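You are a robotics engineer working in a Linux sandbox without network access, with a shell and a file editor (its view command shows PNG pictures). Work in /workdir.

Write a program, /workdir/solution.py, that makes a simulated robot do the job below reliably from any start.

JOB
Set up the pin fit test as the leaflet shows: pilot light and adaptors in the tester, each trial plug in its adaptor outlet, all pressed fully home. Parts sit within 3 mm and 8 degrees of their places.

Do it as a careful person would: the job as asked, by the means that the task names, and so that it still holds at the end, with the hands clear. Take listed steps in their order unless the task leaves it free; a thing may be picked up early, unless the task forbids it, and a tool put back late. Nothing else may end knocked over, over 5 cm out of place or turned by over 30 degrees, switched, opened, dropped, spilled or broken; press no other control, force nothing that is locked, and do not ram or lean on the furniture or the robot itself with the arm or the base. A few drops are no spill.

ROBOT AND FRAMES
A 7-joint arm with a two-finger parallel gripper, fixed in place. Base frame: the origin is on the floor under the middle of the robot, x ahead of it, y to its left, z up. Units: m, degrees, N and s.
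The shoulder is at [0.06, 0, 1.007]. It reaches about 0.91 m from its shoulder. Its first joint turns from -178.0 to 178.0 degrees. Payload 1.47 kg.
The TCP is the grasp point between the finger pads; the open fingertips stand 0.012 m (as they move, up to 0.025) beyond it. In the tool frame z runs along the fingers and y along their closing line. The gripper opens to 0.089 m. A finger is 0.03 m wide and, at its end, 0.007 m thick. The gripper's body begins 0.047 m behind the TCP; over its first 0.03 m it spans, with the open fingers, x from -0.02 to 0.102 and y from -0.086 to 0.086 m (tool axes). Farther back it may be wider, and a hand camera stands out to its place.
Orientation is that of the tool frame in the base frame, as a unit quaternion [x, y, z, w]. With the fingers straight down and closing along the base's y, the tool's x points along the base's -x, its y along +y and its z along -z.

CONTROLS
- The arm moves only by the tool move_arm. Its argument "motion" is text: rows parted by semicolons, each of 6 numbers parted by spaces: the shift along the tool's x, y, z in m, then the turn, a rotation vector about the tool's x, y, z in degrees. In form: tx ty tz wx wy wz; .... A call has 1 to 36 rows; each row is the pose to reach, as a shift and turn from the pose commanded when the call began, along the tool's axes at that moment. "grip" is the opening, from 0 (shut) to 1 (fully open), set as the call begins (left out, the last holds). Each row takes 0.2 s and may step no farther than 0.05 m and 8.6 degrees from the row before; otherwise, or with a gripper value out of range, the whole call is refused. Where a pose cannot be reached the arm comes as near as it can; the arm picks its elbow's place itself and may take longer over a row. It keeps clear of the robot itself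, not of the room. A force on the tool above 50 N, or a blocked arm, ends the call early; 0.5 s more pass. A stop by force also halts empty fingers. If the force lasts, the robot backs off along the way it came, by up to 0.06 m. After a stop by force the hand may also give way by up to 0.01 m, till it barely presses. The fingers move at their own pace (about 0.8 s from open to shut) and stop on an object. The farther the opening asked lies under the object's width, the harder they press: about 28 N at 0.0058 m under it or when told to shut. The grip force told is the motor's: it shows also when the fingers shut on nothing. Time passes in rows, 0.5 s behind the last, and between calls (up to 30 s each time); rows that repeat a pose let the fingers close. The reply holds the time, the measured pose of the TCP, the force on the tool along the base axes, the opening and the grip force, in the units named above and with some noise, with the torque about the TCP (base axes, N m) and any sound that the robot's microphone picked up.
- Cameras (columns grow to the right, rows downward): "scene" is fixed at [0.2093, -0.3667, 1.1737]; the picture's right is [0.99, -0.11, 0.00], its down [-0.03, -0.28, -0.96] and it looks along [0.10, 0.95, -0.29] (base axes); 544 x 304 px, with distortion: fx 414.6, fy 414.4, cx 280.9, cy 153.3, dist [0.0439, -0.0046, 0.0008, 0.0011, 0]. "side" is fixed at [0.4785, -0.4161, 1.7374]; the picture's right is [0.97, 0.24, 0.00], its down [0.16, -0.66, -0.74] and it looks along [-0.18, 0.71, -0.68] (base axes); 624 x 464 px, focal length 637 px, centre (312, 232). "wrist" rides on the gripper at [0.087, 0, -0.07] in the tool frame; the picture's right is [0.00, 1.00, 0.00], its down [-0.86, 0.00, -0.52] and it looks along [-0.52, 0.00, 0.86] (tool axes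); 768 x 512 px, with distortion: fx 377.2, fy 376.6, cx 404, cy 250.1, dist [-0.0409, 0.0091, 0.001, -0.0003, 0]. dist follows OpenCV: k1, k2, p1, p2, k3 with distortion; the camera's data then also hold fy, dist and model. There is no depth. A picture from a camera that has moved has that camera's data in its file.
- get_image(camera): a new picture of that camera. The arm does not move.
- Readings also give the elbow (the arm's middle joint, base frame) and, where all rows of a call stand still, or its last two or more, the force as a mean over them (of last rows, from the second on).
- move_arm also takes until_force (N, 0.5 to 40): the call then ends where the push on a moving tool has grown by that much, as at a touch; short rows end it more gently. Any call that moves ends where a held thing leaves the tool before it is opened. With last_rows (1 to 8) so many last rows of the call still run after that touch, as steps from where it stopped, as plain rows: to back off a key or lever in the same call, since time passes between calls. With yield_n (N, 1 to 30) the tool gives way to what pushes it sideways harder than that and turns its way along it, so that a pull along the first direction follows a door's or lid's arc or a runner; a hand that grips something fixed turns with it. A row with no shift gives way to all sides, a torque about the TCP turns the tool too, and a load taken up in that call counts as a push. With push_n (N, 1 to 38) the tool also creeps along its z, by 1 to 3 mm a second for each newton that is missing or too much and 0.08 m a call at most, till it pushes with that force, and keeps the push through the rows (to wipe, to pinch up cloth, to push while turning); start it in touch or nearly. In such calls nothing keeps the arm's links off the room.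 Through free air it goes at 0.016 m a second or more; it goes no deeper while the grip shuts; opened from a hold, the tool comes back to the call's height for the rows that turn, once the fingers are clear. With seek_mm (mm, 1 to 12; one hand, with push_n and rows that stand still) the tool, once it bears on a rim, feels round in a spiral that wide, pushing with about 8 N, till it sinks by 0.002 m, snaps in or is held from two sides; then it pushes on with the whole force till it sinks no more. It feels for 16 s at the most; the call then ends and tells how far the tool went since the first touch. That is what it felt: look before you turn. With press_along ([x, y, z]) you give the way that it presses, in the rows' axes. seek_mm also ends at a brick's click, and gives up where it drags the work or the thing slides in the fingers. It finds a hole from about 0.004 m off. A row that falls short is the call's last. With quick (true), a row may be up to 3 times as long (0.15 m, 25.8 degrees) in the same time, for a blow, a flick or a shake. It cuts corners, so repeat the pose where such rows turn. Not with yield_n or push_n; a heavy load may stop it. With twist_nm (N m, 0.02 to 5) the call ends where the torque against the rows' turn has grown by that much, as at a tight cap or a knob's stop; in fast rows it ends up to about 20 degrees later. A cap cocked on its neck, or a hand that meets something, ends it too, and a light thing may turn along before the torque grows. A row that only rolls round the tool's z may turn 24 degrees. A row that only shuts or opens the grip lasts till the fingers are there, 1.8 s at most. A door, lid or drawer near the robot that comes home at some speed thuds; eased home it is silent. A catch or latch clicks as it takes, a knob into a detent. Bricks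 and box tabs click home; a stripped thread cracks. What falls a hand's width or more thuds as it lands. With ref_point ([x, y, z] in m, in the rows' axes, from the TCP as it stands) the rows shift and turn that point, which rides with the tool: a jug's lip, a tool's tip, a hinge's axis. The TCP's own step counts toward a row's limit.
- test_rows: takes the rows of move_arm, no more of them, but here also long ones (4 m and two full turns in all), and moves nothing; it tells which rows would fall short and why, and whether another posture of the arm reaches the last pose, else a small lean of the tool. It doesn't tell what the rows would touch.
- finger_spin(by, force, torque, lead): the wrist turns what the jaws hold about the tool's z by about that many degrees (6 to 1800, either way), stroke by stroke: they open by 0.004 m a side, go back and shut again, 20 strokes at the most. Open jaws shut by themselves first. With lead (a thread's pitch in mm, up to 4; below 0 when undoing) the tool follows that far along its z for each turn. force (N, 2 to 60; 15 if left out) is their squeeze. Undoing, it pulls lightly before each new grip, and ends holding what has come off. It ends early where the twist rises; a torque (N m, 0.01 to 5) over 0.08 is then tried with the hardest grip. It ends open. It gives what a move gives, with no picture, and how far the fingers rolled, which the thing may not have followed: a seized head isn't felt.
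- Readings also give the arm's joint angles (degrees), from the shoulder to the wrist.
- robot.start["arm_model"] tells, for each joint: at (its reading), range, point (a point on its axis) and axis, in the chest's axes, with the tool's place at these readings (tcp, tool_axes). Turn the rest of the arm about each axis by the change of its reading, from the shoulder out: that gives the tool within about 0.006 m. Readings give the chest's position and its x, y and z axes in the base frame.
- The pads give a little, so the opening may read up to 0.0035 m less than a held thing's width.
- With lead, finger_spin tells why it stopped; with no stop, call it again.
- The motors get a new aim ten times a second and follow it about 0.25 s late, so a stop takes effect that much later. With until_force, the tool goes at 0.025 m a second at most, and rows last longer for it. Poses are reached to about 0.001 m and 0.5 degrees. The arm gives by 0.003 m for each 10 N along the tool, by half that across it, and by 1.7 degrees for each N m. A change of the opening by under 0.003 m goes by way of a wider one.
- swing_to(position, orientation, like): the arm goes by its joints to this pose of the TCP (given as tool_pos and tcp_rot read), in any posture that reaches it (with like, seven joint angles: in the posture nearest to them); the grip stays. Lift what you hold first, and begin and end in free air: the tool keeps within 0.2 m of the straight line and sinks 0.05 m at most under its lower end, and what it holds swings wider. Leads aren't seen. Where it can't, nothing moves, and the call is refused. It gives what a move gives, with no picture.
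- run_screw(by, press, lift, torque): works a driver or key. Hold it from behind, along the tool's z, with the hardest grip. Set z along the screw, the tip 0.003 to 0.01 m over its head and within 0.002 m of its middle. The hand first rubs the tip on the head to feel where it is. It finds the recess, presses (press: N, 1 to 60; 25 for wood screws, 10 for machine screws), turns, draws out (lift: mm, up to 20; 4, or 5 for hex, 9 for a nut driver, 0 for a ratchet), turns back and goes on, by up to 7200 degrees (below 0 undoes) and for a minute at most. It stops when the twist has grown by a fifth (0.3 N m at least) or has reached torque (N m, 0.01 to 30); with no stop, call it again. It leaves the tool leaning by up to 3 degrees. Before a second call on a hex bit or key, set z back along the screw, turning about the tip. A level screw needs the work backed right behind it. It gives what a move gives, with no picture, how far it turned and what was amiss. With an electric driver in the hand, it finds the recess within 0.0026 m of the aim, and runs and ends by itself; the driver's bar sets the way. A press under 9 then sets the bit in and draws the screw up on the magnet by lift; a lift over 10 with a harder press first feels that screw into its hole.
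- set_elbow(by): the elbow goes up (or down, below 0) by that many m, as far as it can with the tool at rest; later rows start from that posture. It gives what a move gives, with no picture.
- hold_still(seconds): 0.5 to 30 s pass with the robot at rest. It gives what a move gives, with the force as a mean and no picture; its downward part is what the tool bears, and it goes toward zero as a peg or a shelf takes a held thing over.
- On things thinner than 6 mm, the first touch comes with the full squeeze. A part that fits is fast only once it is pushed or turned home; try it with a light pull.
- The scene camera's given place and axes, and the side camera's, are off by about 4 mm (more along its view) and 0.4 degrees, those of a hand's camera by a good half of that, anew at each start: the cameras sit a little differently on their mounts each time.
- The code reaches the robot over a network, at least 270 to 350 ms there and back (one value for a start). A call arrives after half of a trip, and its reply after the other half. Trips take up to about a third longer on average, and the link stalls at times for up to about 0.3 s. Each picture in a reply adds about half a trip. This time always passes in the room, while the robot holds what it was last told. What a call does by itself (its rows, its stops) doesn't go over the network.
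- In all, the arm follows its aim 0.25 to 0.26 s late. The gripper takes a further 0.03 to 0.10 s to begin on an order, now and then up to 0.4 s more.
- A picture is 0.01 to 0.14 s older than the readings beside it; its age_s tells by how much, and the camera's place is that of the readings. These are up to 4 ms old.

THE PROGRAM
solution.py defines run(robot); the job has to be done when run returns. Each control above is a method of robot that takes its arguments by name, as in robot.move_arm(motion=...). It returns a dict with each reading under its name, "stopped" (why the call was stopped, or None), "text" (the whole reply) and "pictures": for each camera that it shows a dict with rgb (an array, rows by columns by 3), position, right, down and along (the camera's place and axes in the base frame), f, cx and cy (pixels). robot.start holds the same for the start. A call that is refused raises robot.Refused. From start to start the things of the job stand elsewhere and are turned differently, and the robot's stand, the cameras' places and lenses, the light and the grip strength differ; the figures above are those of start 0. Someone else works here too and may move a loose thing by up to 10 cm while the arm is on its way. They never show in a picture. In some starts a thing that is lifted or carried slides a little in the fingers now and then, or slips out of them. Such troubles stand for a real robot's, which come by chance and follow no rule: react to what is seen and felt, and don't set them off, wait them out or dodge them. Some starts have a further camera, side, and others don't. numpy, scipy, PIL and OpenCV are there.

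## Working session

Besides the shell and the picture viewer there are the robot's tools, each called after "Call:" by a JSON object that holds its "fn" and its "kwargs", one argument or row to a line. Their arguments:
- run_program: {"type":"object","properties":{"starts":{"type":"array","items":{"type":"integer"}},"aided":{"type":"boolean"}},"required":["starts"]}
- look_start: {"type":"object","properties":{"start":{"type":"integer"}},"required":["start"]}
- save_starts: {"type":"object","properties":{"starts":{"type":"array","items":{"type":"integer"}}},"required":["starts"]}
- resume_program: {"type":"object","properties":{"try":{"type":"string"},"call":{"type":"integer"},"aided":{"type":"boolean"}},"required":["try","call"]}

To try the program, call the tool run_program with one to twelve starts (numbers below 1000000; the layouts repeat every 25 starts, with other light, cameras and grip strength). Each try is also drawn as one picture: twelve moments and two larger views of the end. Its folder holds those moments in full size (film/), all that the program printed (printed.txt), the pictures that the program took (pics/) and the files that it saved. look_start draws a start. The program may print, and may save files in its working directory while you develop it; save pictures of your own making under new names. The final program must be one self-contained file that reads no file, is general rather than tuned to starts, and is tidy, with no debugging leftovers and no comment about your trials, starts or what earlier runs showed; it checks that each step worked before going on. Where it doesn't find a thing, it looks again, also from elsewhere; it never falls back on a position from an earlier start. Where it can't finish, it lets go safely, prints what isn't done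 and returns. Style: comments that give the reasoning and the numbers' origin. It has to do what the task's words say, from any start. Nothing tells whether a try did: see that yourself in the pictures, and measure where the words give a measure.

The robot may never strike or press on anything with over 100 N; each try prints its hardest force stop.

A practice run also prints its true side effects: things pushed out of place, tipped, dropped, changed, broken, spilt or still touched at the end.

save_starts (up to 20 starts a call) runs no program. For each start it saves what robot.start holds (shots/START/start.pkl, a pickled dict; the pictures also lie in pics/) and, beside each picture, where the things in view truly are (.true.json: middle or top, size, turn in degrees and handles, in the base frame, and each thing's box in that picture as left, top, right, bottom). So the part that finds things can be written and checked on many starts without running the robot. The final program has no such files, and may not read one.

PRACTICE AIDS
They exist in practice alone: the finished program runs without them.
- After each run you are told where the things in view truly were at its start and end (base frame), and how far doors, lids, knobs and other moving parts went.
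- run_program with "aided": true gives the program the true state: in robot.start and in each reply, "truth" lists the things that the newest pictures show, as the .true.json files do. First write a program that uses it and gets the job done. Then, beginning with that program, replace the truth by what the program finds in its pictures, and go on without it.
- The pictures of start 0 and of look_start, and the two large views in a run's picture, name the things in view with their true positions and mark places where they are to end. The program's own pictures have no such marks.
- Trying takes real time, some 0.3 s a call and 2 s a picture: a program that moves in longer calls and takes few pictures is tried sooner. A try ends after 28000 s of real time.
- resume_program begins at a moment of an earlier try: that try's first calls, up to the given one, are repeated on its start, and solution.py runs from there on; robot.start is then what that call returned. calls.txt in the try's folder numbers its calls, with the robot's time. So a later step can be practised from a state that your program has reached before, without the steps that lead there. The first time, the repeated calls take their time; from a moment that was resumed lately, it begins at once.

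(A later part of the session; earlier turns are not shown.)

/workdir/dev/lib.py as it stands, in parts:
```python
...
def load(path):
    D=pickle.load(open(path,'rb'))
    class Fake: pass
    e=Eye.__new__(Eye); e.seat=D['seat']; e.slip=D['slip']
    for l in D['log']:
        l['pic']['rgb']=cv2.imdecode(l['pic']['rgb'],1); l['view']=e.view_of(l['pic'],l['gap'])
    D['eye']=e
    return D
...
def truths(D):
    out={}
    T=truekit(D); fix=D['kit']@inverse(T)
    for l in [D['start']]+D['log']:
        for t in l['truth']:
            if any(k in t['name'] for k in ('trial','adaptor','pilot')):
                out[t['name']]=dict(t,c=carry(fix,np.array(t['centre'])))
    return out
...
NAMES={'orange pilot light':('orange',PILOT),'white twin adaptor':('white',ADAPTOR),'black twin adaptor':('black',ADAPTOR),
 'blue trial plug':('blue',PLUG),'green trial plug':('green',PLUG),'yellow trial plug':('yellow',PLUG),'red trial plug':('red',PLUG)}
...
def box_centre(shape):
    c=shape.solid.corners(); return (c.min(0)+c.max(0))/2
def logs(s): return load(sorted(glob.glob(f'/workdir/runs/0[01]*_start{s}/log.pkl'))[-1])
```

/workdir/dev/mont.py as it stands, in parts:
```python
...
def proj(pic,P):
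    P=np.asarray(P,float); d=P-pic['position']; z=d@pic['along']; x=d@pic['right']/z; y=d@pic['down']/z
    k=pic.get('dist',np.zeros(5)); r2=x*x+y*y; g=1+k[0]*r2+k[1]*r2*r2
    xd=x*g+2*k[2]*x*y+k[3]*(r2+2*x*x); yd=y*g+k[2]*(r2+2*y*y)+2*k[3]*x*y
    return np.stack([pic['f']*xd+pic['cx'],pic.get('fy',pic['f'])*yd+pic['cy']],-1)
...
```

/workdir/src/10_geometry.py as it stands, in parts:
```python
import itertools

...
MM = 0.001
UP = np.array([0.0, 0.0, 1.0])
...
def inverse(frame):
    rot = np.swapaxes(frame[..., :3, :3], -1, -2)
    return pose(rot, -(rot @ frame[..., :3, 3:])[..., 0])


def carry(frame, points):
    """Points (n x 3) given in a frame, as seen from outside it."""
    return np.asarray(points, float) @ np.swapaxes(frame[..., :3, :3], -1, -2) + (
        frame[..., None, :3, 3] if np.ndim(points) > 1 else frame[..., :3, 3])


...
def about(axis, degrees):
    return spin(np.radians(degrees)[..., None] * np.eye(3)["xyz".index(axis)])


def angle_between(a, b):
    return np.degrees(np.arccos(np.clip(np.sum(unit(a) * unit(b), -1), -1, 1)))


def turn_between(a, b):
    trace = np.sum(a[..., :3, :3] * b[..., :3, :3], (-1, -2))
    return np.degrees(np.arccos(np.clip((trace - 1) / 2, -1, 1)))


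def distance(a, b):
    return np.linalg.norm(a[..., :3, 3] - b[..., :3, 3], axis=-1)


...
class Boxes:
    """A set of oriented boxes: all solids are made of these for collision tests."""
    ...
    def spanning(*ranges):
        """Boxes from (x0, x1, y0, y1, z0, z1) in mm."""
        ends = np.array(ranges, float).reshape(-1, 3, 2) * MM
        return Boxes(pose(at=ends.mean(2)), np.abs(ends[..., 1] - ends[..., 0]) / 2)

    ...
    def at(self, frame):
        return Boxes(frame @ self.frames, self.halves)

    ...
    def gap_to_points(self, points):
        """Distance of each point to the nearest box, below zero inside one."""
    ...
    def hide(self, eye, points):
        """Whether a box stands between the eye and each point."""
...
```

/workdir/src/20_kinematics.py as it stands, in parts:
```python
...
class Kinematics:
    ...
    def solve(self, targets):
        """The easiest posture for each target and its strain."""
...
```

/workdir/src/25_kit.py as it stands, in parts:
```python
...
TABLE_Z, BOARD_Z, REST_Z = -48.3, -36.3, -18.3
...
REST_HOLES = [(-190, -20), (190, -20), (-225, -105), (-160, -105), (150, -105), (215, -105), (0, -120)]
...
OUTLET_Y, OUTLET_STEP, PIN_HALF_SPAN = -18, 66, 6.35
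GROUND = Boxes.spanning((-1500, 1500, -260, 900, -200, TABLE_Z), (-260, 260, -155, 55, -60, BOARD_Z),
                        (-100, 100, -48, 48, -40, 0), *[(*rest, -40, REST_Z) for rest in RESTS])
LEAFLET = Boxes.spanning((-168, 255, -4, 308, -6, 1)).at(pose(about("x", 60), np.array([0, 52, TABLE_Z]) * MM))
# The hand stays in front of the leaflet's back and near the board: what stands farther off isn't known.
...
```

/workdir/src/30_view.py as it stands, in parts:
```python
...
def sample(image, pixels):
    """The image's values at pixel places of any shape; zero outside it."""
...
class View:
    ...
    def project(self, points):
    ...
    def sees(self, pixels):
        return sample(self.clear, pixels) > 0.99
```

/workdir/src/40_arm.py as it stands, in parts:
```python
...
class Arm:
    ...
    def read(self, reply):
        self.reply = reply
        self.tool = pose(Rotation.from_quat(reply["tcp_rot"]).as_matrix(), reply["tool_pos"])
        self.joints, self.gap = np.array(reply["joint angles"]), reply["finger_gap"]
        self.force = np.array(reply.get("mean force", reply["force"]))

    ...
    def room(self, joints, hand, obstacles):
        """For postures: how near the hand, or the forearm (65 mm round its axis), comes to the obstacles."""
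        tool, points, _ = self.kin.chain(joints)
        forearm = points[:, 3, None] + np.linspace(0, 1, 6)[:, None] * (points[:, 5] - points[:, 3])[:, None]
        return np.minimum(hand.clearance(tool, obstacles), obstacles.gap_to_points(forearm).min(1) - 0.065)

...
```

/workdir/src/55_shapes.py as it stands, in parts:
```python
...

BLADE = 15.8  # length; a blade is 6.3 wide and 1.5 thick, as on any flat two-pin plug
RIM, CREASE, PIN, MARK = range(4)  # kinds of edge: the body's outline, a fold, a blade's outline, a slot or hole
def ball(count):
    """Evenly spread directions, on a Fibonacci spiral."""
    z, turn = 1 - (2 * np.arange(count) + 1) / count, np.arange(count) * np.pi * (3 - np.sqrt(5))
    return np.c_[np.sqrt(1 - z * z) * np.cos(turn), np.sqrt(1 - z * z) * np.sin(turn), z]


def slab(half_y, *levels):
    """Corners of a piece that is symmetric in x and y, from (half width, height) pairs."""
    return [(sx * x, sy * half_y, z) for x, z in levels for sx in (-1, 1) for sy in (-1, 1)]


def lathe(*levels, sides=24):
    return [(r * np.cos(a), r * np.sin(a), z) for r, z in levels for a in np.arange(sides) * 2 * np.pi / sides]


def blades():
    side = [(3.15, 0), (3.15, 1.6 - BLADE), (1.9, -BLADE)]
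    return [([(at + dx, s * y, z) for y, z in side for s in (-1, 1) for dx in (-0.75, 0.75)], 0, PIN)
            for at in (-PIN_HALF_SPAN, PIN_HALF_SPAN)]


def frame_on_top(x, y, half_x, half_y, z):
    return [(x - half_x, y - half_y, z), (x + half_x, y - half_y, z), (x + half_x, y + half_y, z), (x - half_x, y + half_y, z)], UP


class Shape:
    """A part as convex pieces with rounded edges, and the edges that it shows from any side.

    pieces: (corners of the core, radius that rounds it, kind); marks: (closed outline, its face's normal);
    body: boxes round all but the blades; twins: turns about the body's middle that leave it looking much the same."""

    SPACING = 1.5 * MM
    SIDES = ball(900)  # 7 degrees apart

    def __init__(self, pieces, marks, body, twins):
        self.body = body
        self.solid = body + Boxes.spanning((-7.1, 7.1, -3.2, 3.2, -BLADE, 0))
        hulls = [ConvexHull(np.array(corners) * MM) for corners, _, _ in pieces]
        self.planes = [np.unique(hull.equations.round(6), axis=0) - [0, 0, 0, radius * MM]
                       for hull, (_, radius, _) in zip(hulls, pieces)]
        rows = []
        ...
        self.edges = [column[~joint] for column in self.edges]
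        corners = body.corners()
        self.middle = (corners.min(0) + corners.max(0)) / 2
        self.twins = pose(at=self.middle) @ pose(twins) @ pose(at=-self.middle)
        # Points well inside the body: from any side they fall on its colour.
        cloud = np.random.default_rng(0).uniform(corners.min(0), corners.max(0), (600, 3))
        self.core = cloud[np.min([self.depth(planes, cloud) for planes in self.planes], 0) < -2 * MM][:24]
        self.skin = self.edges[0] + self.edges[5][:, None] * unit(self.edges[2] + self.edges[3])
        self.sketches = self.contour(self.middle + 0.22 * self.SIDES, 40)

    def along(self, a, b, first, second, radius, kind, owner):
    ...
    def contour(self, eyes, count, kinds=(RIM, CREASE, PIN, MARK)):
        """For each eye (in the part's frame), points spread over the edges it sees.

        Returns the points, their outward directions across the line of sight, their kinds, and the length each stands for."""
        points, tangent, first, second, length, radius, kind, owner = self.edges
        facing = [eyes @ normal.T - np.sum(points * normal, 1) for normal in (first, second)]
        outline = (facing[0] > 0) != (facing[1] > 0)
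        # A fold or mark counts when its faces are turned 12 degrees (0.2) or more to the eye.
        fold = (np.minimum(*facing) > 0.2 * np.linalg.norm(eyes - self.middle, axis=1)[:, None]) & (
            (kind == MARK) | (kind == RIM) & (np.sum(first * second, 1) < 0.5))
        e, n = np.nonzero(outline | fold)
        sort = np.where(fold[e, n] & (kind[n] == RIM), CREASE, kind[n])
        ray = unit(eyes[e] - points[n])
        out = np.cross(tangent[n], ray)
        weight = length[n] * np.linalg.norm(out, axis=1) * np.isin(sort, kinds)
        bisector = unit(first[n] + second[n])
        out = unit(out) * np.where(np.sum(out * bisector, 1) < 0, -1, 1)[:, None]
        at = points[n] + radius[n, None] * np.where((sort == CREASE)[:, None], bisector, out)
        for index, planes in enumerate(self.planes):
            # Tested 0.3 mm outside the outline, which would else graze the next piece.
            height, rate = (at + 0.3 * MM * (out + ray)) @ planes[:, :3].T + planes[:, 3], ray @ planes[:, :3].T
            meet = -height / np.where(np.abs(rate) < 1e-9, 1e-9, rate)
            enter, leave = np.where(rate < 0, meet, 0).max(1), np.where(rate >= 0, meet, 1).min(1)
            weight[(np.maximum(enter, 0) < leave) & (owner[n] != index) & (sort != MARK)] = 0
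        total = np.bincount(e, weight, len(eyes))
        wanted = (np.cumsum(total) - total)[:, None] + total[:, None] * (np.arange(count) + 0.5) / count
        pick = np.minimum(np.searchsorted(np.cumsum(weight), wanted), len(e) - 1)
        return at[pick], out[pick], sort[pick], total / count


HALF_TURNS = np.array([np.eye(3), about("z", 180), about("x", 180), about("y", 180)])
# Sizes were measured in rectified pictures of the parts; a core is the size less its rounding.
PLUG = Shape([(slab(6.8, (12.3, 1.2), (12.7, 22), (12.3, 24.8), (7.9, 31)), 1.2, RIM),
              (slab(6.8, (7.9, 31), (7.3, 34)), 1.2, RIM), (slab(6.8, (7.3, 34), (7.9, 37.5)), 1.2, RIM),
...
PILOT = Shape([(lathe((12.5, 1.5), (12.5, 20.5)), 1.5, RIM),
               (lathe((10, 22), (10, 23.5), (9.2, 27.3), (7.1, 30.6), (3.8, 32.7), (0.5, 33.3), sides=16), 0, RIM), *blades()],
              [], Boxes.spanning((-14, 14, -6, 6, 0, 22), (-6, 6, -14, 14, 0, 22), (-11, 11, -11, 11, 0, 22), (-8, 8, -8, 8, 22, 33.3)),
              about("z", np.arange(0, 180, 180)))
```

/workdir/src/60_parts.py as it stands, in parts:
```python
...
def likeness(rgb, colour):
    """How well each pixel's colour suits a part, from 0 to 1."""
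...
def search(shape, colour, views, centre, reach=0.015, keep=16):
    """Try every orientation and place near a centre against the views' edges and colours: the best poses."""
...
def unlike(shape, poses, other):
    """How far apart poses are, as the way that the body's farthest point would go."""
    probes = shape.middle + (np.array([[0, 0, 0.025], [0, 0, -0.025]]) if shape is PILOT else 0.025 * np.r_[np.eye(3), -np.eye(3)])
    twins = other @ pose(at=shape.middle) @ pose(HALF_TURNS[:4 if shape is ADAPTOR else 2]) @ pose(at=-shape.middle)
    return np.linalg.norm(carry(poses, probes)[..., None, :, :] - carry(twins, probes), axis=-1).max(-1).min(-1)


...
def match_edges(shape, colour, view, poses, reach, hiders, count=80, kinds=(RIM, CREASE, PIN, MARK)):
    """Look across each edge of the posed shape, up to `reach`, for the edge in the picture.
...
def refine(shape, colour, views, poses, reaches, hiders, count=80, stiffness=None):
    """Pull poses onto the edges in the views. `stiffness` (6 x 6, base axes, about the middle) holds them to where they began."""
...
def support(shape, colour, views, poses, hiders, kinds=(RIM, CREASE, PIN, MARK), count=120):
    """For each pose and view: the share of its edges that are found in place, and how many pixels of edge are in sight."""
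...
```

View /workdir/v/a.png

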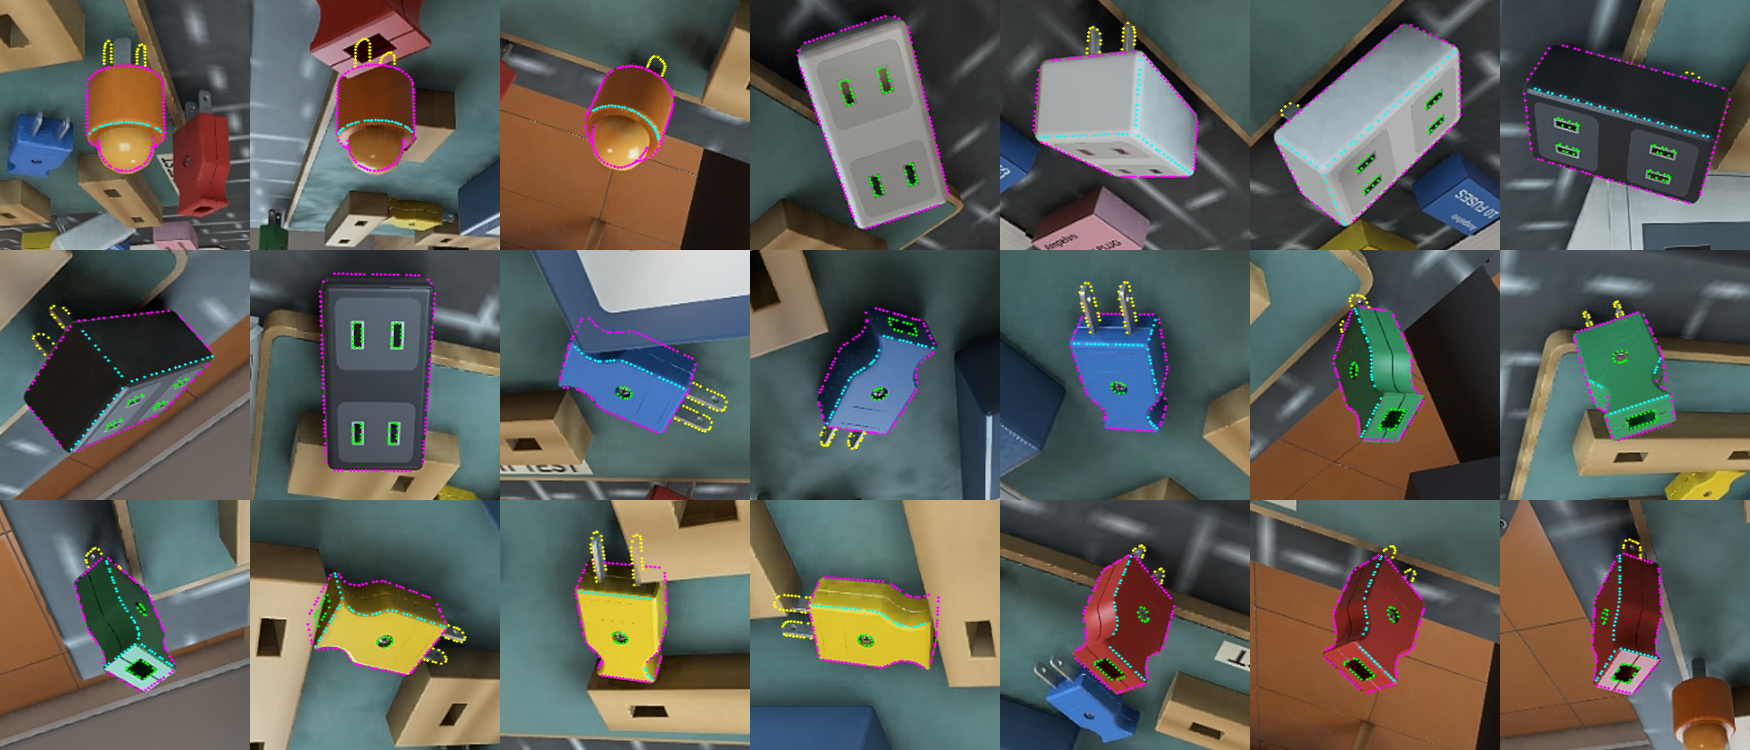

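```bash
cd /workdir; python - <<'E'
import re
p='src/55_shapes.py'; s=open(p).read()
s=s.replace('about("z", np.arange(0, 180, 180)))','about("z", np.arange(0, 180, 4)))')
s=s.replace("SIDES = ball(900)  # 7 degrees apart","SIDES = ball(600)  # 8 degrees apart")
s=s.replace("""        self.sketches = self.contour(self.middle + 0.22 * self.SIDES, 40)
""","""
    @functools.cached_property
    def sketches(self):
        \"\"\"The contour from each of SIDES, at a usual viewing distance.\"\"\"
        batches = [self.contour(self.middle + 0.22 * sides, 40) for sides in np.split(self.SIDES, 20)]
        return [np.concatenate(column) for column in zip(*batches)]
""")
s=s.replace("""            height, rate = (at + 0.3 * MM * (out + ray)) @ planes[:, :3].T + planes[:, 3], ray @ planes[:, :3].T
            meet = -height / np.where(np.abs(rate) < 1e-9, 1e-9, rate)
            enter, leave = np.where(rate < 0, meet, 0).max(1), np.where(rate >= 0, meet, 1).min(1)
            weight[(np.maximum(enter, 0) < leave) & (owner[n] != index) & (sort != MARK)] = 0
""","""            i = np.nonzero((weight > 0) & (owner[n] != index) & (sort != MARK))[0]
            height, rate = planes[:, :3] @ start[i].T + planes[:, 3:], planes[:, :3] @ ray[i].T
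            meet = -height / np.where(rate == 0, 1e-9, rate)
            weight[i[np.where(rate < 0, meet, 0).max(0) < np.where(rate < 0, 1, meet).min(0)]] = 0
""")
s=s.replace("""        for index, planes in enumerate(self.planes):
            # Tested 0.3 mm outside the outline, which would else graze the next piece.
""","""        # Lines of sight are tested 0.3 mm outside the outline, as they would else graze the next piece.
        start = at + 0.3 * MM * (out + ray)
        for index, planes in enumerate(self.planes):
""")
open(p,'w').write(s)
p='src/10_geometry.py'; s=open(p).read()
s=s.replace("import itertools","import functools\nimport itertools")
open(p,'w').write(s)
E
cat >> src/60_parts.py <<'E'
def sunk(shape, poses, kit):
    """How deep the posed parts reach into board, rests, tester or table; below 0 they hover by that much."""
    points = carry(inverse(kit) @ poses, shape.skin[::2])
    return np.where(HOLES.gap_to_points(points) < 0, 0, -GROUND.gap_to_points(points)).max(-1)


def pick_twin(shape, colour, views, guess, kit, hiders):
    """Of the poses in which the body looks the same, the one whose blades and slots are seen and have room.

    Also returns its lead over the best one that differs, in pixels of edge."""
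    poses = guess @ shape.twins
    share, sight = support(shape, colour, views, poses, hiders, (PIN, MARK), 60)
    # A fifth of any outline finds an edge by chance.
    score = ((share - 0.2) * sight).sum(1) - 8 * np.maximum(sunk(shape, poses, kit) / MM - 2, 0)
    best = score.argmax()
    rivals = score[np.abs(turn_between(poses, poses[best]) - (90 if shape is PILOT else 180)) < 70]
    return poses[best], score[best] - rivals.max(initial=-np.inf)


E
python - <<'E'
p='/workdir/src/25_kit.py'; s=open(p).read()
s=s.replace('LEAFLET = Boxes','''HOLES = Boxes.spanning(*[(x - 9, x + 9, y - 5, y + 5, BOARD_Z, REST_Z + 1) for x, y in REST_HOLES],
                       *[(x - 9, x + 9, OUTLET_Y - 5, OUTLET_Y + 5, -18, 1) for x in (-OUTLET_STEP, 0, OUTLET_STEP)])
LEAFLET = Boxes''')
open(p,'w').write(s)
E
cat > dev/t9.py <<'E'
exec(open('/workdir/dev/lib.py').read())
rng=np.random.default_rng(0); out={}
for s in map(int,sys.argv[1].split(',')):
    D=logs(s); tr=truths(D); hid=GROUND.at(D['kit']); hid=Boxes(hid.frames[2:],hid.halves[2:])
    for n,(col,shape) in NAMES.items():
        vs=[l['view'] for l in D['log'] if l['tag']==n]
        c=tr[n]['c']+rng.normal(0,0.003,3)
        P=search(shape,col,vs,c)
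        P=refine(shape,col,vs,P,(4,4,3,2,1.5),hid,50)
        sh,si=support(shape,col,vs,P,hid); sc=(sh*si).sum(1)/si.sum(1); i=sc.argmax()
        other=sc[unlike(shape,P,P[i])>4*MM]
        Q,lead=pick_twin(shape,col,vs,P[i],D['kit'],hid)
        Q=refine(shape,col,vs,Q[None],(1.5,1.5,1),hid,150)[0]
        yaw=np.degrees(np.arctan2(Q[1,0],Q[0,0]))
        print(s,col,i,'score %.2f next %.2f lead %.0f'%(sc[i],other.max() if len(other) else 0,lead),'err',((carry(Q,box_centre(shape))-tr[n]['c'])*1e3).round(1),'tilt %.0f/%d'%(angle_between(Q[:3,2],UP),tr[n]['tilt']),'dyaw %.0f'%((yaw-tr[n]['yaw']+90)%180-90),'sunk %.1f'%(sunk(shape,Q[None],D['kit'])[0]*1e3),flush=True)
        out[n]=Q
    pickle.dump(out,open(f'dev/fit{s}.pkl','wb'))
E
export OMP_NUM_THREADS=1 OPENBLAS_NUM_THREADS=1; python dev/t9.py 0,1,2,3,4,5,6 > v/o1.txt & python dev/t9.py 7,8,9,10,11,16 > v/o2.txt; wait; cat v/o1.txt v/o2.txt
```

```text
0 orange 1 score 0.40 next 0.34 lead 6 err [ 0.9 -0.3 -0.1] tilt 1/0 dyaw -2 sunk 0.9
0 white 3 score 0.72 next 0.39 lead 57 err [ 0.5 -0.3 -0.1] tilt 30/30 dyaw 0 sunk 0.3
0 black 2 score 0.59 next 0.41 lead 43 err [ 0.3 -0.3  0.2] tilt 31/32 dyaw -0 sunk -0.5
0 blue 4 score 0.56 next 0.40 lead inf err [ 0.6 -0.3  0. ] tilt 90/90 dyaw -0 sunk -0.0
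0 green 1 score 0.55 next 0.30 lead inf err [0.8 0.5 0.2] tilt 0/0 dyaw -1 sunk -0.0
0 yellow 3 score 0.67 next 0.31 lead inf err [ 0.6 -0.3  0. ] tilt 90/90 dyaw 0 sunk 0.0
0 red 9 score 0.63 next 0.34 lead inf err [ 0.1 -0.3  0.1] tilt 0/0 dyaw 1 sunk 0.1
1 orange 9 score 0.41 next 0.27 lead 41 err [-0.3 -0.4  0. ] tilt 91/90 dyaw 6 sunk 0.2
1 white 10 score 0.64 next 0.39 lead 86 err [1.  0.4 0.9] tilt 21/21 dyaw 0 sunk -0.9
1 black 1 score 0.50 next 0.34 lead 66 err [ 0.2 -0.4 -0.1] tilt 5/5 dyaw 0 sunk -0.5
1 blue 5 score 0.51 next 0.32 lead inf err [ 0.4 -0.6  0.5] tilt 0/0 dyaw -0 sunk -0.3
1 green 0 score 0.45 next 0.28 lead inf err [-0.2  0.   0.2] tilt 90/90 dyaw 64 sunk -0.2
1 yellow 11 score 0.60 next 0.27 lead inf err [0.8 0.4 0.4] tilt 90/90 dyaw -0 sunk -0.4
1 red 0 score 0.62 next 0.36 lead inf err [ 0.6 -0.1  0.5] tilt 98/98 dyaw -0 sunk 0.6
2 orange 2 score 0.47 next 0.39 lead 7 err [0.5 0.  0.4] tilt 1/0 dyaw 5 sunk 0.2
2 white 7 score 0.63 next 0.29 lead 22 err [ 0.5 -0.3  0.3] tilt 4/4 dyaw -0 sunk -1.0
2 black 7 score 0.50 next 0.34 lead 53 err [ 0.1  0.3 -0.1] tilt 21/21 dyaw 0 sunk -0.2
2 blue 12 score 0.50 next 0.29 lead inf err [ 0.4 -0.3  0.2] tilt 90/90 dyaw -0 sunk -0.1
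2 green 2 score 0.50 next 0.26 lead inf err [-0.  -0.   0.6] tilt 0/0 dyaw 1 sunk -0.4
2 yellow 5 score 0.57 next 0.29 lead inf err [0.4 0.3 0.3] tilt 90/90 dyaw -0 sunk -0.3
2 red 2 score 0.62 next 0.33 lead inf err [0.5 0.2 0.7] tilt 0/0 dyaw 0 sunk -0.5
3 orange 8 score 0.40 next 0.35 lead 2 err [ 0.7 -0.4  0.4] tilt 3/0 dyaw -1 sunk 0.5
3 white 8 score 0.66 next 0.32 lead 68 err [0.5 0.1 0.8] tilt 30/31 dyaw -1 sunk -0.9
3 black 0 score 0.45 next 0.36 lead 39 err [ 0.3 -0.6  0.6] tilt 31/32 dyaw 2 sunk -0.9
3 blue 1 score 0.58 next 0.47 lead inf err [0.2 0.  0.2] tilt 90/90 dyaw -79 sunk -0.2
3 green 7 score 0.50 next 0.33 lead inf err [ 0.  -0.1  0.2] tilt 90/90 dyaw -0 sunk -0.2
3 yellow 9 score 0.60 next 0.30 lead inf err [0.1 0.1 0.4] tilt 111/111 dyaw -1 sunk -0.1
3 red 8 score 0.61 next 0.29 lead inf err [ 0.5 -0.2  0.4] tilt 100/100 dyaw -0 sunk 0.4
4 orange 0 score 0.48 next 0.39 lead 15 err [ 0.6 -0.4 -0. ] tilt 2/0 dyaw 5 sunk 0.8
4 white 3 score 0.67 next 0.26 lead 68 err [ 0.   0.3 -0.1] tilt 18/18 dyaw -0 sunk -0.7
4 black 3 score 0.52 next 0.36 lead 96 err [-0.4 -0.2  0.2] tilt 4/4 dyaw 0 sunk -0.4
4 blue 2 score 0.58 next 0.30 lead inf err [0.7 0.2 0.1] tilt 0/0 dyaw 2 sunk 0.1
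4 green 1 score 0.54 next 0.26 lead inf err [0.2 0.1 0.1] tilt 0/0 dyaw 1 sunk 0.1
4 yellow 0 score 0.55 next 0.34 lead inf err [-0.1  0.1 -0. ] tilt 91/90 dyaw -11 sunk 0.1
4 red 0 score 0.57 next 0.42 lead inf err [ 0.2  0.  -0. ] tilt 90/90 dyaw -0 sunk 0.1
5 orange 1 score 0.42 next 0.38 lead 2 err [0.2 0.2 0.1] tilt 1/0 dyaw -5 sunk 0.5
5 white 7 score 0.74 next 0.38 lead 71 err [ 1.  -0.4  0.2] tilt 18/18 dyaw -0 sunk -1.1
5 black 0 score 0.54 next 0.36 lead 76 err [0.8 0.4 0.1] tilt 4/4 dyaw -0 sunk -0.2
5 blue 3 score 0.52 next 0.25 lead inf err [0.3 0.6 0.2] tilt 90/90 dyaw 0 sunk -0.2
5 green 0 score 0.49 next 0.29 lead inf err [ 0.2 -0.5  0.5] tilt 0/0 dyaw -1 sunk -0.3
5 yellow 1 score 0.59 next 0.30 lead inf err [ 0.3 -0.4  0.4] tilt 90/90 dyaw 1 sunk -0.3
5 red 3 score 0.66 next 0.34 lead inf err [ 0.2 -0.1  0.5] tilt 0/0 dyaw 0 sunk -0.3
6 orange 10 score 0.51 next 0.42 lead 3 err [0.3 0.7 0.6] tilt 1/0 dyaw 1 sunk 0.1
6 white 4 score 0.69 next 0.32 lead 69 err [0.2 0.6 0.3] tilt 18/18 dyaw -0 sunk -1.2
6 black 0 score 0.53 next 0.33 lead 51 err [ 0.6 -0.2  0.4] tilt 32/32 dyaw 0 sunk -0.8
6 blue 9 score 0.59 next 0.37 lead inf err [0.3 0.2 0.5] tilt 90/90 dyaw 1 sunk -0.5
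6 green 14 score 0.53 next 0.33 lead inf err [0.5 0.  0.2] tilt 90/90 dyaw -0 sunk -0.2
6 yellow 4 score 0.59 next 0.32 lead inf err [0.7 0.5 0.6] tilt 0/0 dyaw 1 sunk -0.4
6 red 1 score 0.51 next 0.30 lead inf err [-0.  -0.2  0.8] tilt 94/94 dyaw 1 sunk -0.3
7 orange 1 score 0.44 next 0.34 lead 14 err [0.1 0.4 0.4] tilt 1/0 dyaw 1 sunk 0.2
7 white 3 score 0.59 next 0.29 lead 21 err [-0.4 -0.1  1.1] tilt 59/58 dyaw -0 sunk -0.4
7 black 10 score 0.55 next 0.39 lead 60 err [-0.3  0.6  0. ] tilt 41/41 dyaw -0 sunk -0.4
7 blue 2 score 0.57 next 0.34 lead inf err [0.4 0.4 0.3] tilt 114/114 dyaw 0 sunk 0.3
7 green 4 score 0.51 next 0.31 lead inf err [-0.1  0.3  0.4] tilt 90/90 dyaw 0 sunk -0.3
7 yellow 0 score 0.59 next 0.33 lead inf err [0.3 0.4 0.3] tilt 90/90 dyaw 0 sunk -0.2
7 red 1 score 0.59 next 0.32 lead inf err [-0.2  0.1  0.9] tilt 0/0 dyaw -0 sunk -0.7
8 orange 8 score 0.39 next 0.33 lead 4 err [ 0.4  0.6 -0. ] tilt 1/0 dyaw -5 sunk 0.7
8 white 1 score 0.56 next 0.36 lead 56 err [ 1.2 -0.3  0.6] tilt 47/48 dyaw -0 sunk -0.6
8 black 1 score 0.49 next 0.31 lead 70 err [ 0.5 -0.2 -0.2] tilt 18/18 dyaw 0 sunk -0.7
8 blue 0 score 0.53 next 0.33 lead inf err [ 1.  -0.1  0.3] tilt 90/90 dyaw -0 sunk -0.3
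8 green 1 score 0.48 next 0.30 lead inf err [0.1 0.3 0.2] tilt 91/90 dyaw 0 sunk -0.1
8 yellow 7 score 0.58 next 0.39 lead inf err [0.  0.1 0.2] tilt 90/90 dyaw 1 sunk -0.2
8 red 2 score 0.60 next 0.28 lead inf err [ 0.2 -0.4  0.6] tilt 0/0 dyaw -2 sunk -0.5
9 orange 9 score 0.39 next 0.31 lead 8 err [ 0.2 -0.  -0.2] tilt 2/0 dyaw 8 sunk 0.9
9 white 1 score 0.56 next 0.41 lead 66 err [ 0.6 -0.1  0.2] tilt 88/90 dyaw -0 sunk -0.9
9 black 0 score 0.50 next 0.38 lead 64 err [ 0.   0.2 -0.4] tilt 5/5 dyaw -0 sunk -0.2
9 blue 2 score 0.55 next 0.26 lead inf err [ 0.4 -0.3  0.5] tilt 104/104 dyaw -0 sunk 0.5
9 green 1 score 0.53 next 0.30 lead inf err [ 0.6  0.4 -0. ] tilt 90/90 dyaw 0 sunk 0.0
9 yellow 3 score 0.54 next 0.28 lead inf err [ 0.6 -0.5  0.4] tilt 0/0 dyaw -0 sunk -0.2
9 red 1 score 0.59 next 0.39 lead inf err [ 0.7  0.1 -0. ] tilt 90/90 dyaw -1 sunk 0.1
10 orange 1 score 0.45 next 0.38 lead 11 err [0.2 0.  0.3] tilt 2/0 dyaw -3 sunk 0.4
10 white 4 score 0.55 next 0.29 lead 98 err [-0.2 -0.   0.8] tilt 90/90 dyaw 33 sunk -1.2
10 black 5 score 0.52 next 0.30 lead 65 err [-0.2  0.3  0.2] tilt 1/0 dyaw 1 sunk -0.2
10 blue 6 score 0.56 next 0.29 lead inf err [ 0.5 -0.2  0.8] tilt 0/0 dyaw 1 sunk -0.6
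10 green 0 score 0.52 next 0.30 lead inf err [0.1 0.2 0.7] tilt 0/0 dyaw -1 sunk -0.5
10 yellow 11 score 0.61 next 0.32 lead inf err [ 0.7 -0.3  0.3] tilt 90/90 dyaw 86 sunk -0.3
10 red 5 score 0.61 next 0.39 lead inf err [ 0.5 -0.3  0.3] tilt 90/90 dyaw 0 sunk -0.3
11 orange 0 score 0.45 next 0.36 lead 8 err [0.6 0.2 0.4] tilt 1/0 dyaw -2 sunk 0.3
11 white 1 score 0.58 next 0.36 lead 65 err [0.3 0.7 0.6] tilt 91/90 dyaw -13 sunk -0.8
11 black 0 score 0.51 next 0.33 lead 63 err [0.2 0.4 1.1] tilt 19/18 dyaw -1 sunk -0.9
11 blue 8 score 0.57 next 0.31 lead inf err [0.2 0.2 0.3] tilt 90/90 dyaw -0 sunk -0.2
11 green 0 score 0.58 next 0.33 lead inf err [0.  0.5 0.2] tilt 90/90 dyaw 0 sunk -0.2
11 yellow 5 score 0.58 next 0.28 lead inf err [ 0.7 -0.6  0.7] tilt 65/65 dyaw 0 sunk 0.2
11 red 7 score 0.61 next 0.40 lead inf err [-0.2  0.3  0.9] tilt 46/45 dyaw -1 sunk -0.4
16 orange 2 score 0.46 next 0.39 lead 11 err [0.4 0.3 0.8] tilt 0/0 dyaw 1 sunk -0.2
16 white 2 score 0.51 next 0.26 lead 86 err [0.7 0.3 0.8] tilt 91/90 dyaw -19 sunk -1.0
16 black 0 score 0.41 next 0.30 lead 83 err [-0.   0.1  0.8] tilt 179/180 dyaw 1 sunk -0.7
16 blue 2 score 0.53 next 0.30 lead inf err [-0.4  0.5  1. ] tilt 0/0 dyaw 1 sunk -0.8
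16 green 8 score 0.47 next 0.26 lead inf err [ 0.3 -0.   0.7] tilt 0/0 dyaw 0 sunk -0.5
16 yellow 0 score 0.58 next 0.33 lead inf err [ 0.1 -0.2  0.6] tilt 90/90 dyaw -0 sunk -0.6
16 red 1 score 0.61 next 0.31 lead inf err [ 0.9 -0.1  0.8] tilt 0/0 dyaw -0 sunk -0.7
```

```bash
cd /workdir; cat > dev/t10.py <<'E'
exec(open('/workdir/dev/lib.py').read())
from collections import defaultdict
def basis(shape,p,o,k):
    x,y,z=(p/MM).T; sx,sy=np.sign(x),np.sign(y); body=k==RIM; pin=k==PIN; mark=k==MARK; B={}
    if shape is PLUG:
        for zz,w in ((0,12),(12,10),(22,3),(25,3),(28,3),(31,3),(34,3),(37.5,3.5),(42,4)): B['w%g'%zz]=body*np.maximum(0,1-np.abs(z-zz)/w)*sx*o[:,0]
        B['t']=body*sy*o[:,1]; B['top']=(body&(z>40)|mark&(z>40))*o[:,2]
        B['holex']=(mark&(z>40))*sx*o[:,0]; B['holey']=(mark&(z>40))*sy*o[:,1]
        B['screwz']=(mark&(z<40))*o[:,2]; B['screwr']=(mark&(z<40))*(x*o[:,0]+(z-19.5)*o[:,2])/2.8; B['screwy']=(mark&(z<40))*sy*o[:,1]
        B['round']=body*(np.abs(o).sum(1)-1)
    if shape is ADAPTOR:
        B['w']=body*sx*o[:,0]; B['l']=body*np.sign(y-17)*o[:,1]; B['top']=(body&(z>13))*o[:,2]; B['round']=body*(np.abs(o).sum(1)-1)
        B['slotz']=mark*o[:,2]; B['slotpitch']=mark*np.sign(y-17)*o[:,1]; B['slotspan']=mark*sx*o[:,0]; B['sloty']=mark*o[:,1]
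        B['slotw']=mark*np.sign(np.abs(x)-6.35)*sx*o[:,0]; B['slotl']=mark*np.sign(np.abs(y-17)-17)*np.sign(y-17)*o[:,1]; B['piny']=pin*o[:,1]
    if shape is PILOT:
        r=np.hypot(x,y); rad=(x*o[:,0]+y*o[:,1])/np.maximum(r,1e-6); cyl=body&(r>11.5); dome=body&(r<=11.5)
        B['r']=cyl*rad; B['top']=(cyl&(z>11))*o[:,2]; B['round']=cyl*(np.abs(rad)+np.abs(o[:,2])-1); B['domer']=dome*1.0; B['domez']=dome*o[:,2]
    B['pinl']=(pin&(z<-13))*-o[:,2]; B['pinw']=pin*sy*o[:,1]; B['pint']=pin*np.sign(np.abs(x)-6.35)*sx*o[:,0]; B['pinspan']=pin*sx*o[:,0]
    return B
acc=defaultdict(list)
for s in [0,1,2,3,4,5,6,7,8,9,10,11,16]:
    D=logs(s); F=pickle.load(open(f'dev/fit{s}.pkl','rb')); hid=GROUND.at(D['kit']); hid=Boxes(hid.frames[2:],hid.halves[2:])
    for n,(col,shape) in NAMES.items():
        vs=[l['view'] for l in D['log'] if l['tag']==n]; P=refine(shape,col,vs,F[n][None],(1.5,1),hid,150)
        at,out,kind,w,off,cl=(np.concatenate(c,1)[0] for c in zip(*[match_edges(shape,col,v,P,1.3*MM,hid,200) for v in vs]))
        p=carry(inverse(P[0]),at); o=out@P[0,:3,:3]; B=basis(shape,p,o,kind)
        w=w*cl**2*(kind!=CREASE)/(1+(off/0.6e-3)**2); J=np.c_[o,np.cross(p-shape.middle,o)/0.02]; A=np.stack(list(B.values()),1)
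        Hj=J.T@(w[:,None]*J)+1e-3*np.eye(6); proj=lambda M:M-J@np.linalg.solve(Hj,J.T@(w[:,None]*M))
        acc[col if shape is not PLUG else 'plug'].append((proj(A),proj(off[:,None]/MM)[:,0],w,list(B)))
for k,L in acc.items():
    A,b,w=(np.concatenate([l[i] for l in L]) for i in range(3))
    x=np.linalg.solve(A.T@(w[:,None]*A)+1*np.eye(A.shape[1]),A.T@(w*b))
    print(k,'rms %.2f -> %.2f'%(np.sqrt(np.average(b**2,weights=w)),np.sqrt(np.average((b-A@x)**2,weights=w))),' '.join('%s %.2f'%z for z in zip(L[0][3],x)))
E
python dev/t10.py
```

```text
orange rms 0.31 -> 0.28 r -0.09 top -0.24 round 0.60 domer 0.09 domez 0.31 pinl -0.08 pinw 0.04 pint -0.28 pinspan 0.05
white rms 0.26 -> 0.20 w 0.00 l -0.04 top 0.75 round -0.39 slotz 0.91 slotpitch -0.00 slotspan -0.00 sloty 0.06 slotw -0.11 slotl 0.20 piny 0.02 pinl -0.33 pinw 0.00 pint -0.08 pinspan -0.02
black rms 0.32 -> 0.28 w -0.16 l -0.22 top 0.38 round -0.12 slotz 0.34 slotpitch -0.02 slotspan 0.01 sloty 0.09 slotw 0.13 slotl 0.32 piny -0.25 pinl -0.20 pinw -0.05 pint -0.06 pinspan -0.02
plug rms 0.28 -> 0.24 w0 0.19 w12 -0.13 w22 -0.19 w25 0.20 w28 0.05 w31 0.09 w34 0.05 w37.5 -0.47 w42 0.47 t -0.18 top 0.23 holex -0.19 holey 0.23 screwz 0.23 screwr 0.19 screwy -0.14 round -0.08 pinl -0.11 pinw -0.02 pint -0.03 pinspan -0.01
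```

```bash
cd /workdir; python - <<'E'
p='src/55_shapes.py'; s=open(p).read()
i=s.index('PLUG = Shape(')
s=s[:i]+'''PLUG = Shape([(slab(6.65, (12.45, 1.2), (12.5, 24.8), (8, 31)), 1.2, RIM),
              (slab(6.65, (8, 31), (7.3, 34)), 1.2, RIM), (slab(6.65, (7.3, 34), (7.5, 37.5)), 1.2, RIM),
              (slab(6.65, (7.5, 37.5), (10.6, 41.5)), 1.2, RIM), *blades()],
             [frame_on_top(0, 0, 4.8, 3.2, 42.7)]
             + [([(x, s * 7.85, 19.7 + y) for x, y, _ in lathe((3, 0), sides=10)], np.array([0.0, s, 0])) for s in (-1, 1)],
             Boxes.spanning((-13.8, 13.8, -7.9, 7.9, 0, 27), (-11.7, 11.7, -7.9, 7.9, 27, 42.7)), HALF_TURNS[:1])
ADAPTOR_TOP, ADAPTOR_PITCH = 26.6, 34
ADAPTOR = Shape([([(x, y + 17, z) for x, y, z in slab(30.1, (15.15, 2.8), (15.15, ADAPTOR_TOP - 2.8))], 2.8, RIM), *blades()],
                [frame_on_top(x, y, 1.5, 4.1, ADAPTOR_TOP) for x in (-PIN_HALF_SPAN, PIN_HALF_SPAN) for y in (0, ADAPTOR_PITCH)],
                Boxes.spanning((-18, 18, -16, 50, 0, ADAPTOR_TOP)), HALF_TURNS)
PILOT = Shape([(lathe((13, 0.9), (13, 20.9)), 0.9, RIM),
               (lathe((10.1, 21.8), (10.1, 23.8), (9.3, 27.6), (7.2, 31), (3.8, 33.1), (0.5, 33.7), sides=16), 0, RIM), *blades()],
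              [], Boxes.spanning((-14, 14, -6, 6, 0, 21.8), (-6, 6, -14, 14, 0, 21.8), (-11, 11, -11, 11, 0, 21.8), (-8, 8, -8, 8, 21.8, 33.7)),
              about("z", np.arange(0, 180, 4)))


'''
s=s.replace("BLADE = 15.8","BLADE = 15.6")
open(p,'w').write(s)
E
python dev/t10.py; cat > dev/t11.py <<'E'
exec(open('/workdir/dev/lib.py').read())
from collections import defaultdict
acc=defaultdict(list)
for s in [0,1,2,3,4,5,6,7,8,9,10,11,16]:
    D=logs(s); F=pickle.load(open(f'dev/fit{s}.pkl','rb')); hid=GROUND.at(D['kit']); hid=Boxes(hid.frames[2:],hid.halves[2:])+LEAFLET.at(D['kit'])
    K=D['kit']
    def add(k,v,pts,h):
        px=v.project(pts); ok=v.sees(px)&~h.hide(v.eye,pts); acc[k].append(sample(v.rgb,px)[ok])
    allp=Boxes()
    for n,(col,shape) in NAMES.items(): allp=allp+shape.solid.at(F[n])
    rng=np.random.default_rng(0)
    for l in D['log']:
        v=l['view']
        for n,(col,shape) in NAMES.items():
            h=hid
            for m,(c2,s2) in NAMES.items():
                if m!=n: h=h+s2.solid.at(F[m])
            add(col,v,carry(F[n],shape.core),h)
        for k,(x0,x1,y0,y1,z) in dict(board=(-250,250,-145,45,BOARD_Z+.5),cloth=(-345,-270,-180,50,TABLE_Z+.5),wood=(-245,-140,-117,-93,REST_Z+.5),wood2=(168,212,-39,33,REST_Z+.5),tester=(-40,40,5,20,.5)).items():
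            add(k,v,carry(K,np.c_[rng.uniform(x0,x1,30),rng.uniform(y0,y1,30),np.full(30,z)]*MM),hid+allp)
ims=[]
for k,L in acc.items():
    rgb=np.concatenate(L); hsv=cv2.cvtColor(rgb[None],cv2.COLOR_RGB2HSV)[0]; h=(hsv[:,0]+40)%360-40
    q=[3,10,50,90,97]
    print('%-7s'%k,len(rgb),'h',np.percentile(h,q).round(0),'s',np.percentile(hsv[:,1],q).round(2),'v',np.percentile(hsv[:,2],q).round(0),{c:round(float(likeness(rgb[None],c).mean()),2) for c in ['red','orange','yellow','green','blue','white','black']})
E
python dev/t11.py
```

```text
orange rms 0.29 -> 0.26 r -0.02 top -0.21 round 0.33 domer 0.01 domez 0.41 pinl -0.00 pinw 0.04 pint -0.28 pinspan 0.02
white rms 0.22 -> 0.19 w 0.04 l 0.05 top 0.33 round -0.16 slotz 0.51 slotpitch -0.01 slotspan -0.00 sloty 0.10 slotw -0.06 slotl 0.02 piny 0.01 pinl -0.18 pinw -0.01 pint -0.08 pinspan -0.02
black rms 0.31 -> 0.29 w -0.13 l -0.16 top -0.09 round 0.12 slotz 0.01 slotpitch 0.04 slotspan 0.00 sloty 0.04 slotw 0.10 slotl 0.28 piny -0.21 pinl 0.01 pinw -0.03 pint -0.08 pinspan -0.02
plug rms 0.24 -> 0.23 w0 0.04 w12 -0.05 w22 -0.04 w25 0.03 w28 -0.08 w31 -0.05 w34 0.12 w37.5 -0.25 w42 0.10 t -0.07 top 0.07 holex 0.00 holey 0.06 screwz 0.07 screwr 0.07 screwy -0.06 round -0.05 pinl 0.06 pinw -0.03 pint -0.03 pinspan -0.01
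orange  5345 h [21. 22. 27. 37. 40.] s [0.47 0.62 0.76 0.83 0.86] v [ 93. 105. 162. 234. 254.] {'red': 0.0, 'orange': 0.85, 'yellow': 0.01, 'green': 0.0, 'blue': 0.0, 'white': 0.01, 'black': 0.0}
white   4932 h [ 26.  28.  77. 195. 202.] s [0.01 0.02 0.08 0.2  0.27] v [ 80. 117. 184. 233. 253.] {'red': 0.0, 'orange': 0.0, 'yellow': 0.0, 'green': 0.0, 'blue': 0.0, 'white': 0.94, 'black': 0.09}
black   4994 h [ -2.  16. 193. 223. 268.] s [0.02 0.04 0.12 0.23 0.32] v [ 22.  26.  50. 111. 168.] {'red': 0.0, 'orange': 0.0, 'yellow': 0.0, 'green': 0.0, 'blue': 0.0, 'white': 0.17, 'black': 0.85}
blue    5331 h [211. 213. 215. 217. 220.] s [0.33 0.49 0.63 0.71 0.75] v [ 56.  73. 166. 209. 227.] {'red': 0.0, 'orange': 0.0, 'yellow': 0.0, 'green': 0.0, 'blue': 0.86, 'white': 0.02, 'black': 0.04}
green   5251 h [116. 126. 140. 150. 162.] s [0.2  0.34 0.51 0.61 0.65] v [ 41.  56. 115. 180. 211.] {'red': 0.0, 'orange': 0.0, 'yellow': 0.0, 'green': 0.75, 'blue': 0.0, 'white': 0.03, 'black': 0.02}
yellow  4962 h [39. 41. 48. 52. 55.] s [0.19 0.43 0.78 0.85 0.89] v [ 70.  89. 190. 250. 255.] {'red': 0.0, 'orange': 0.17, 'yellow': 0.76, 'green': 0.0, 'blue': 0.0, 'white': 0.06, 'black': 0.01}
red     5015 h [-3.  1.  4.  6.  8.] s [0.32 0.56 0.7  0.78 0.82] v [ 69.  86. 151. 199. 218.] {'red': 0.94, 'orange': 0.01, 'yellow': 0.0, 'green': 0.0, 'blue': 0.0, 'white': 0.03, 'black': 0.01}
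board   2541 h [ 70. 156. 173. 183. 188.] s [0.13 0.17 0.23 0.28 0.31] v [ 52.  74. 113. 152. 174.] {'red': 0.0, 'orange': 0.0, 'yellow': 0.0, 'green': 0.0, 'blue': 0.0, 'white': 0.16, 'black': 0.04}
cloth   4034 h [  5.  23.  49. 197. 225.] s [0.01 0.02 0.05 0.15 0.26] v [ 41.  51.  69. 109. 144.] {'red': 0.0, 'orange': 0.0, 'yellow': 0.0, 'green': 0.0, 'blue': 0.0, 'white': 0.24, 'black': 0.84}
wood    6100 h [28. 30. 33. 35. 36.] s [0.17 0.35 0.46 0.52 0.59] v [ 59. 137. 173. 200. 216.] {'red': 0.0, 'orange': 0.03, 'yellow': 0.0, 'green': 0.0, 'blue': 0.0, 'white': 0.11, 'black': 0.02}
wood2   5372 h [31. 33. 36. 39. 49.] s [0.04 0.13 0.39 0.47 0.5 ] v [ 88. 144. 192. 232. 253.] {'red': 0.0, 'orange': 0.01, 'yellow': 0.0, 'green': 0.0, 'blue': 0.0, 'white': 0.36, 'black': 0.01}
tester  6931 h [163. 208. 212. 220. 243.] s [0.03 0.18 0.39 0.51 0.54] v [113. 119. 139. 194. 254.] {'red': 0.0, 'orange': 0.0, 'yellow': 0.0, 'green': 0.0, 'blue': 0.16, 'white': 0.26, 'black': 0.02}
```

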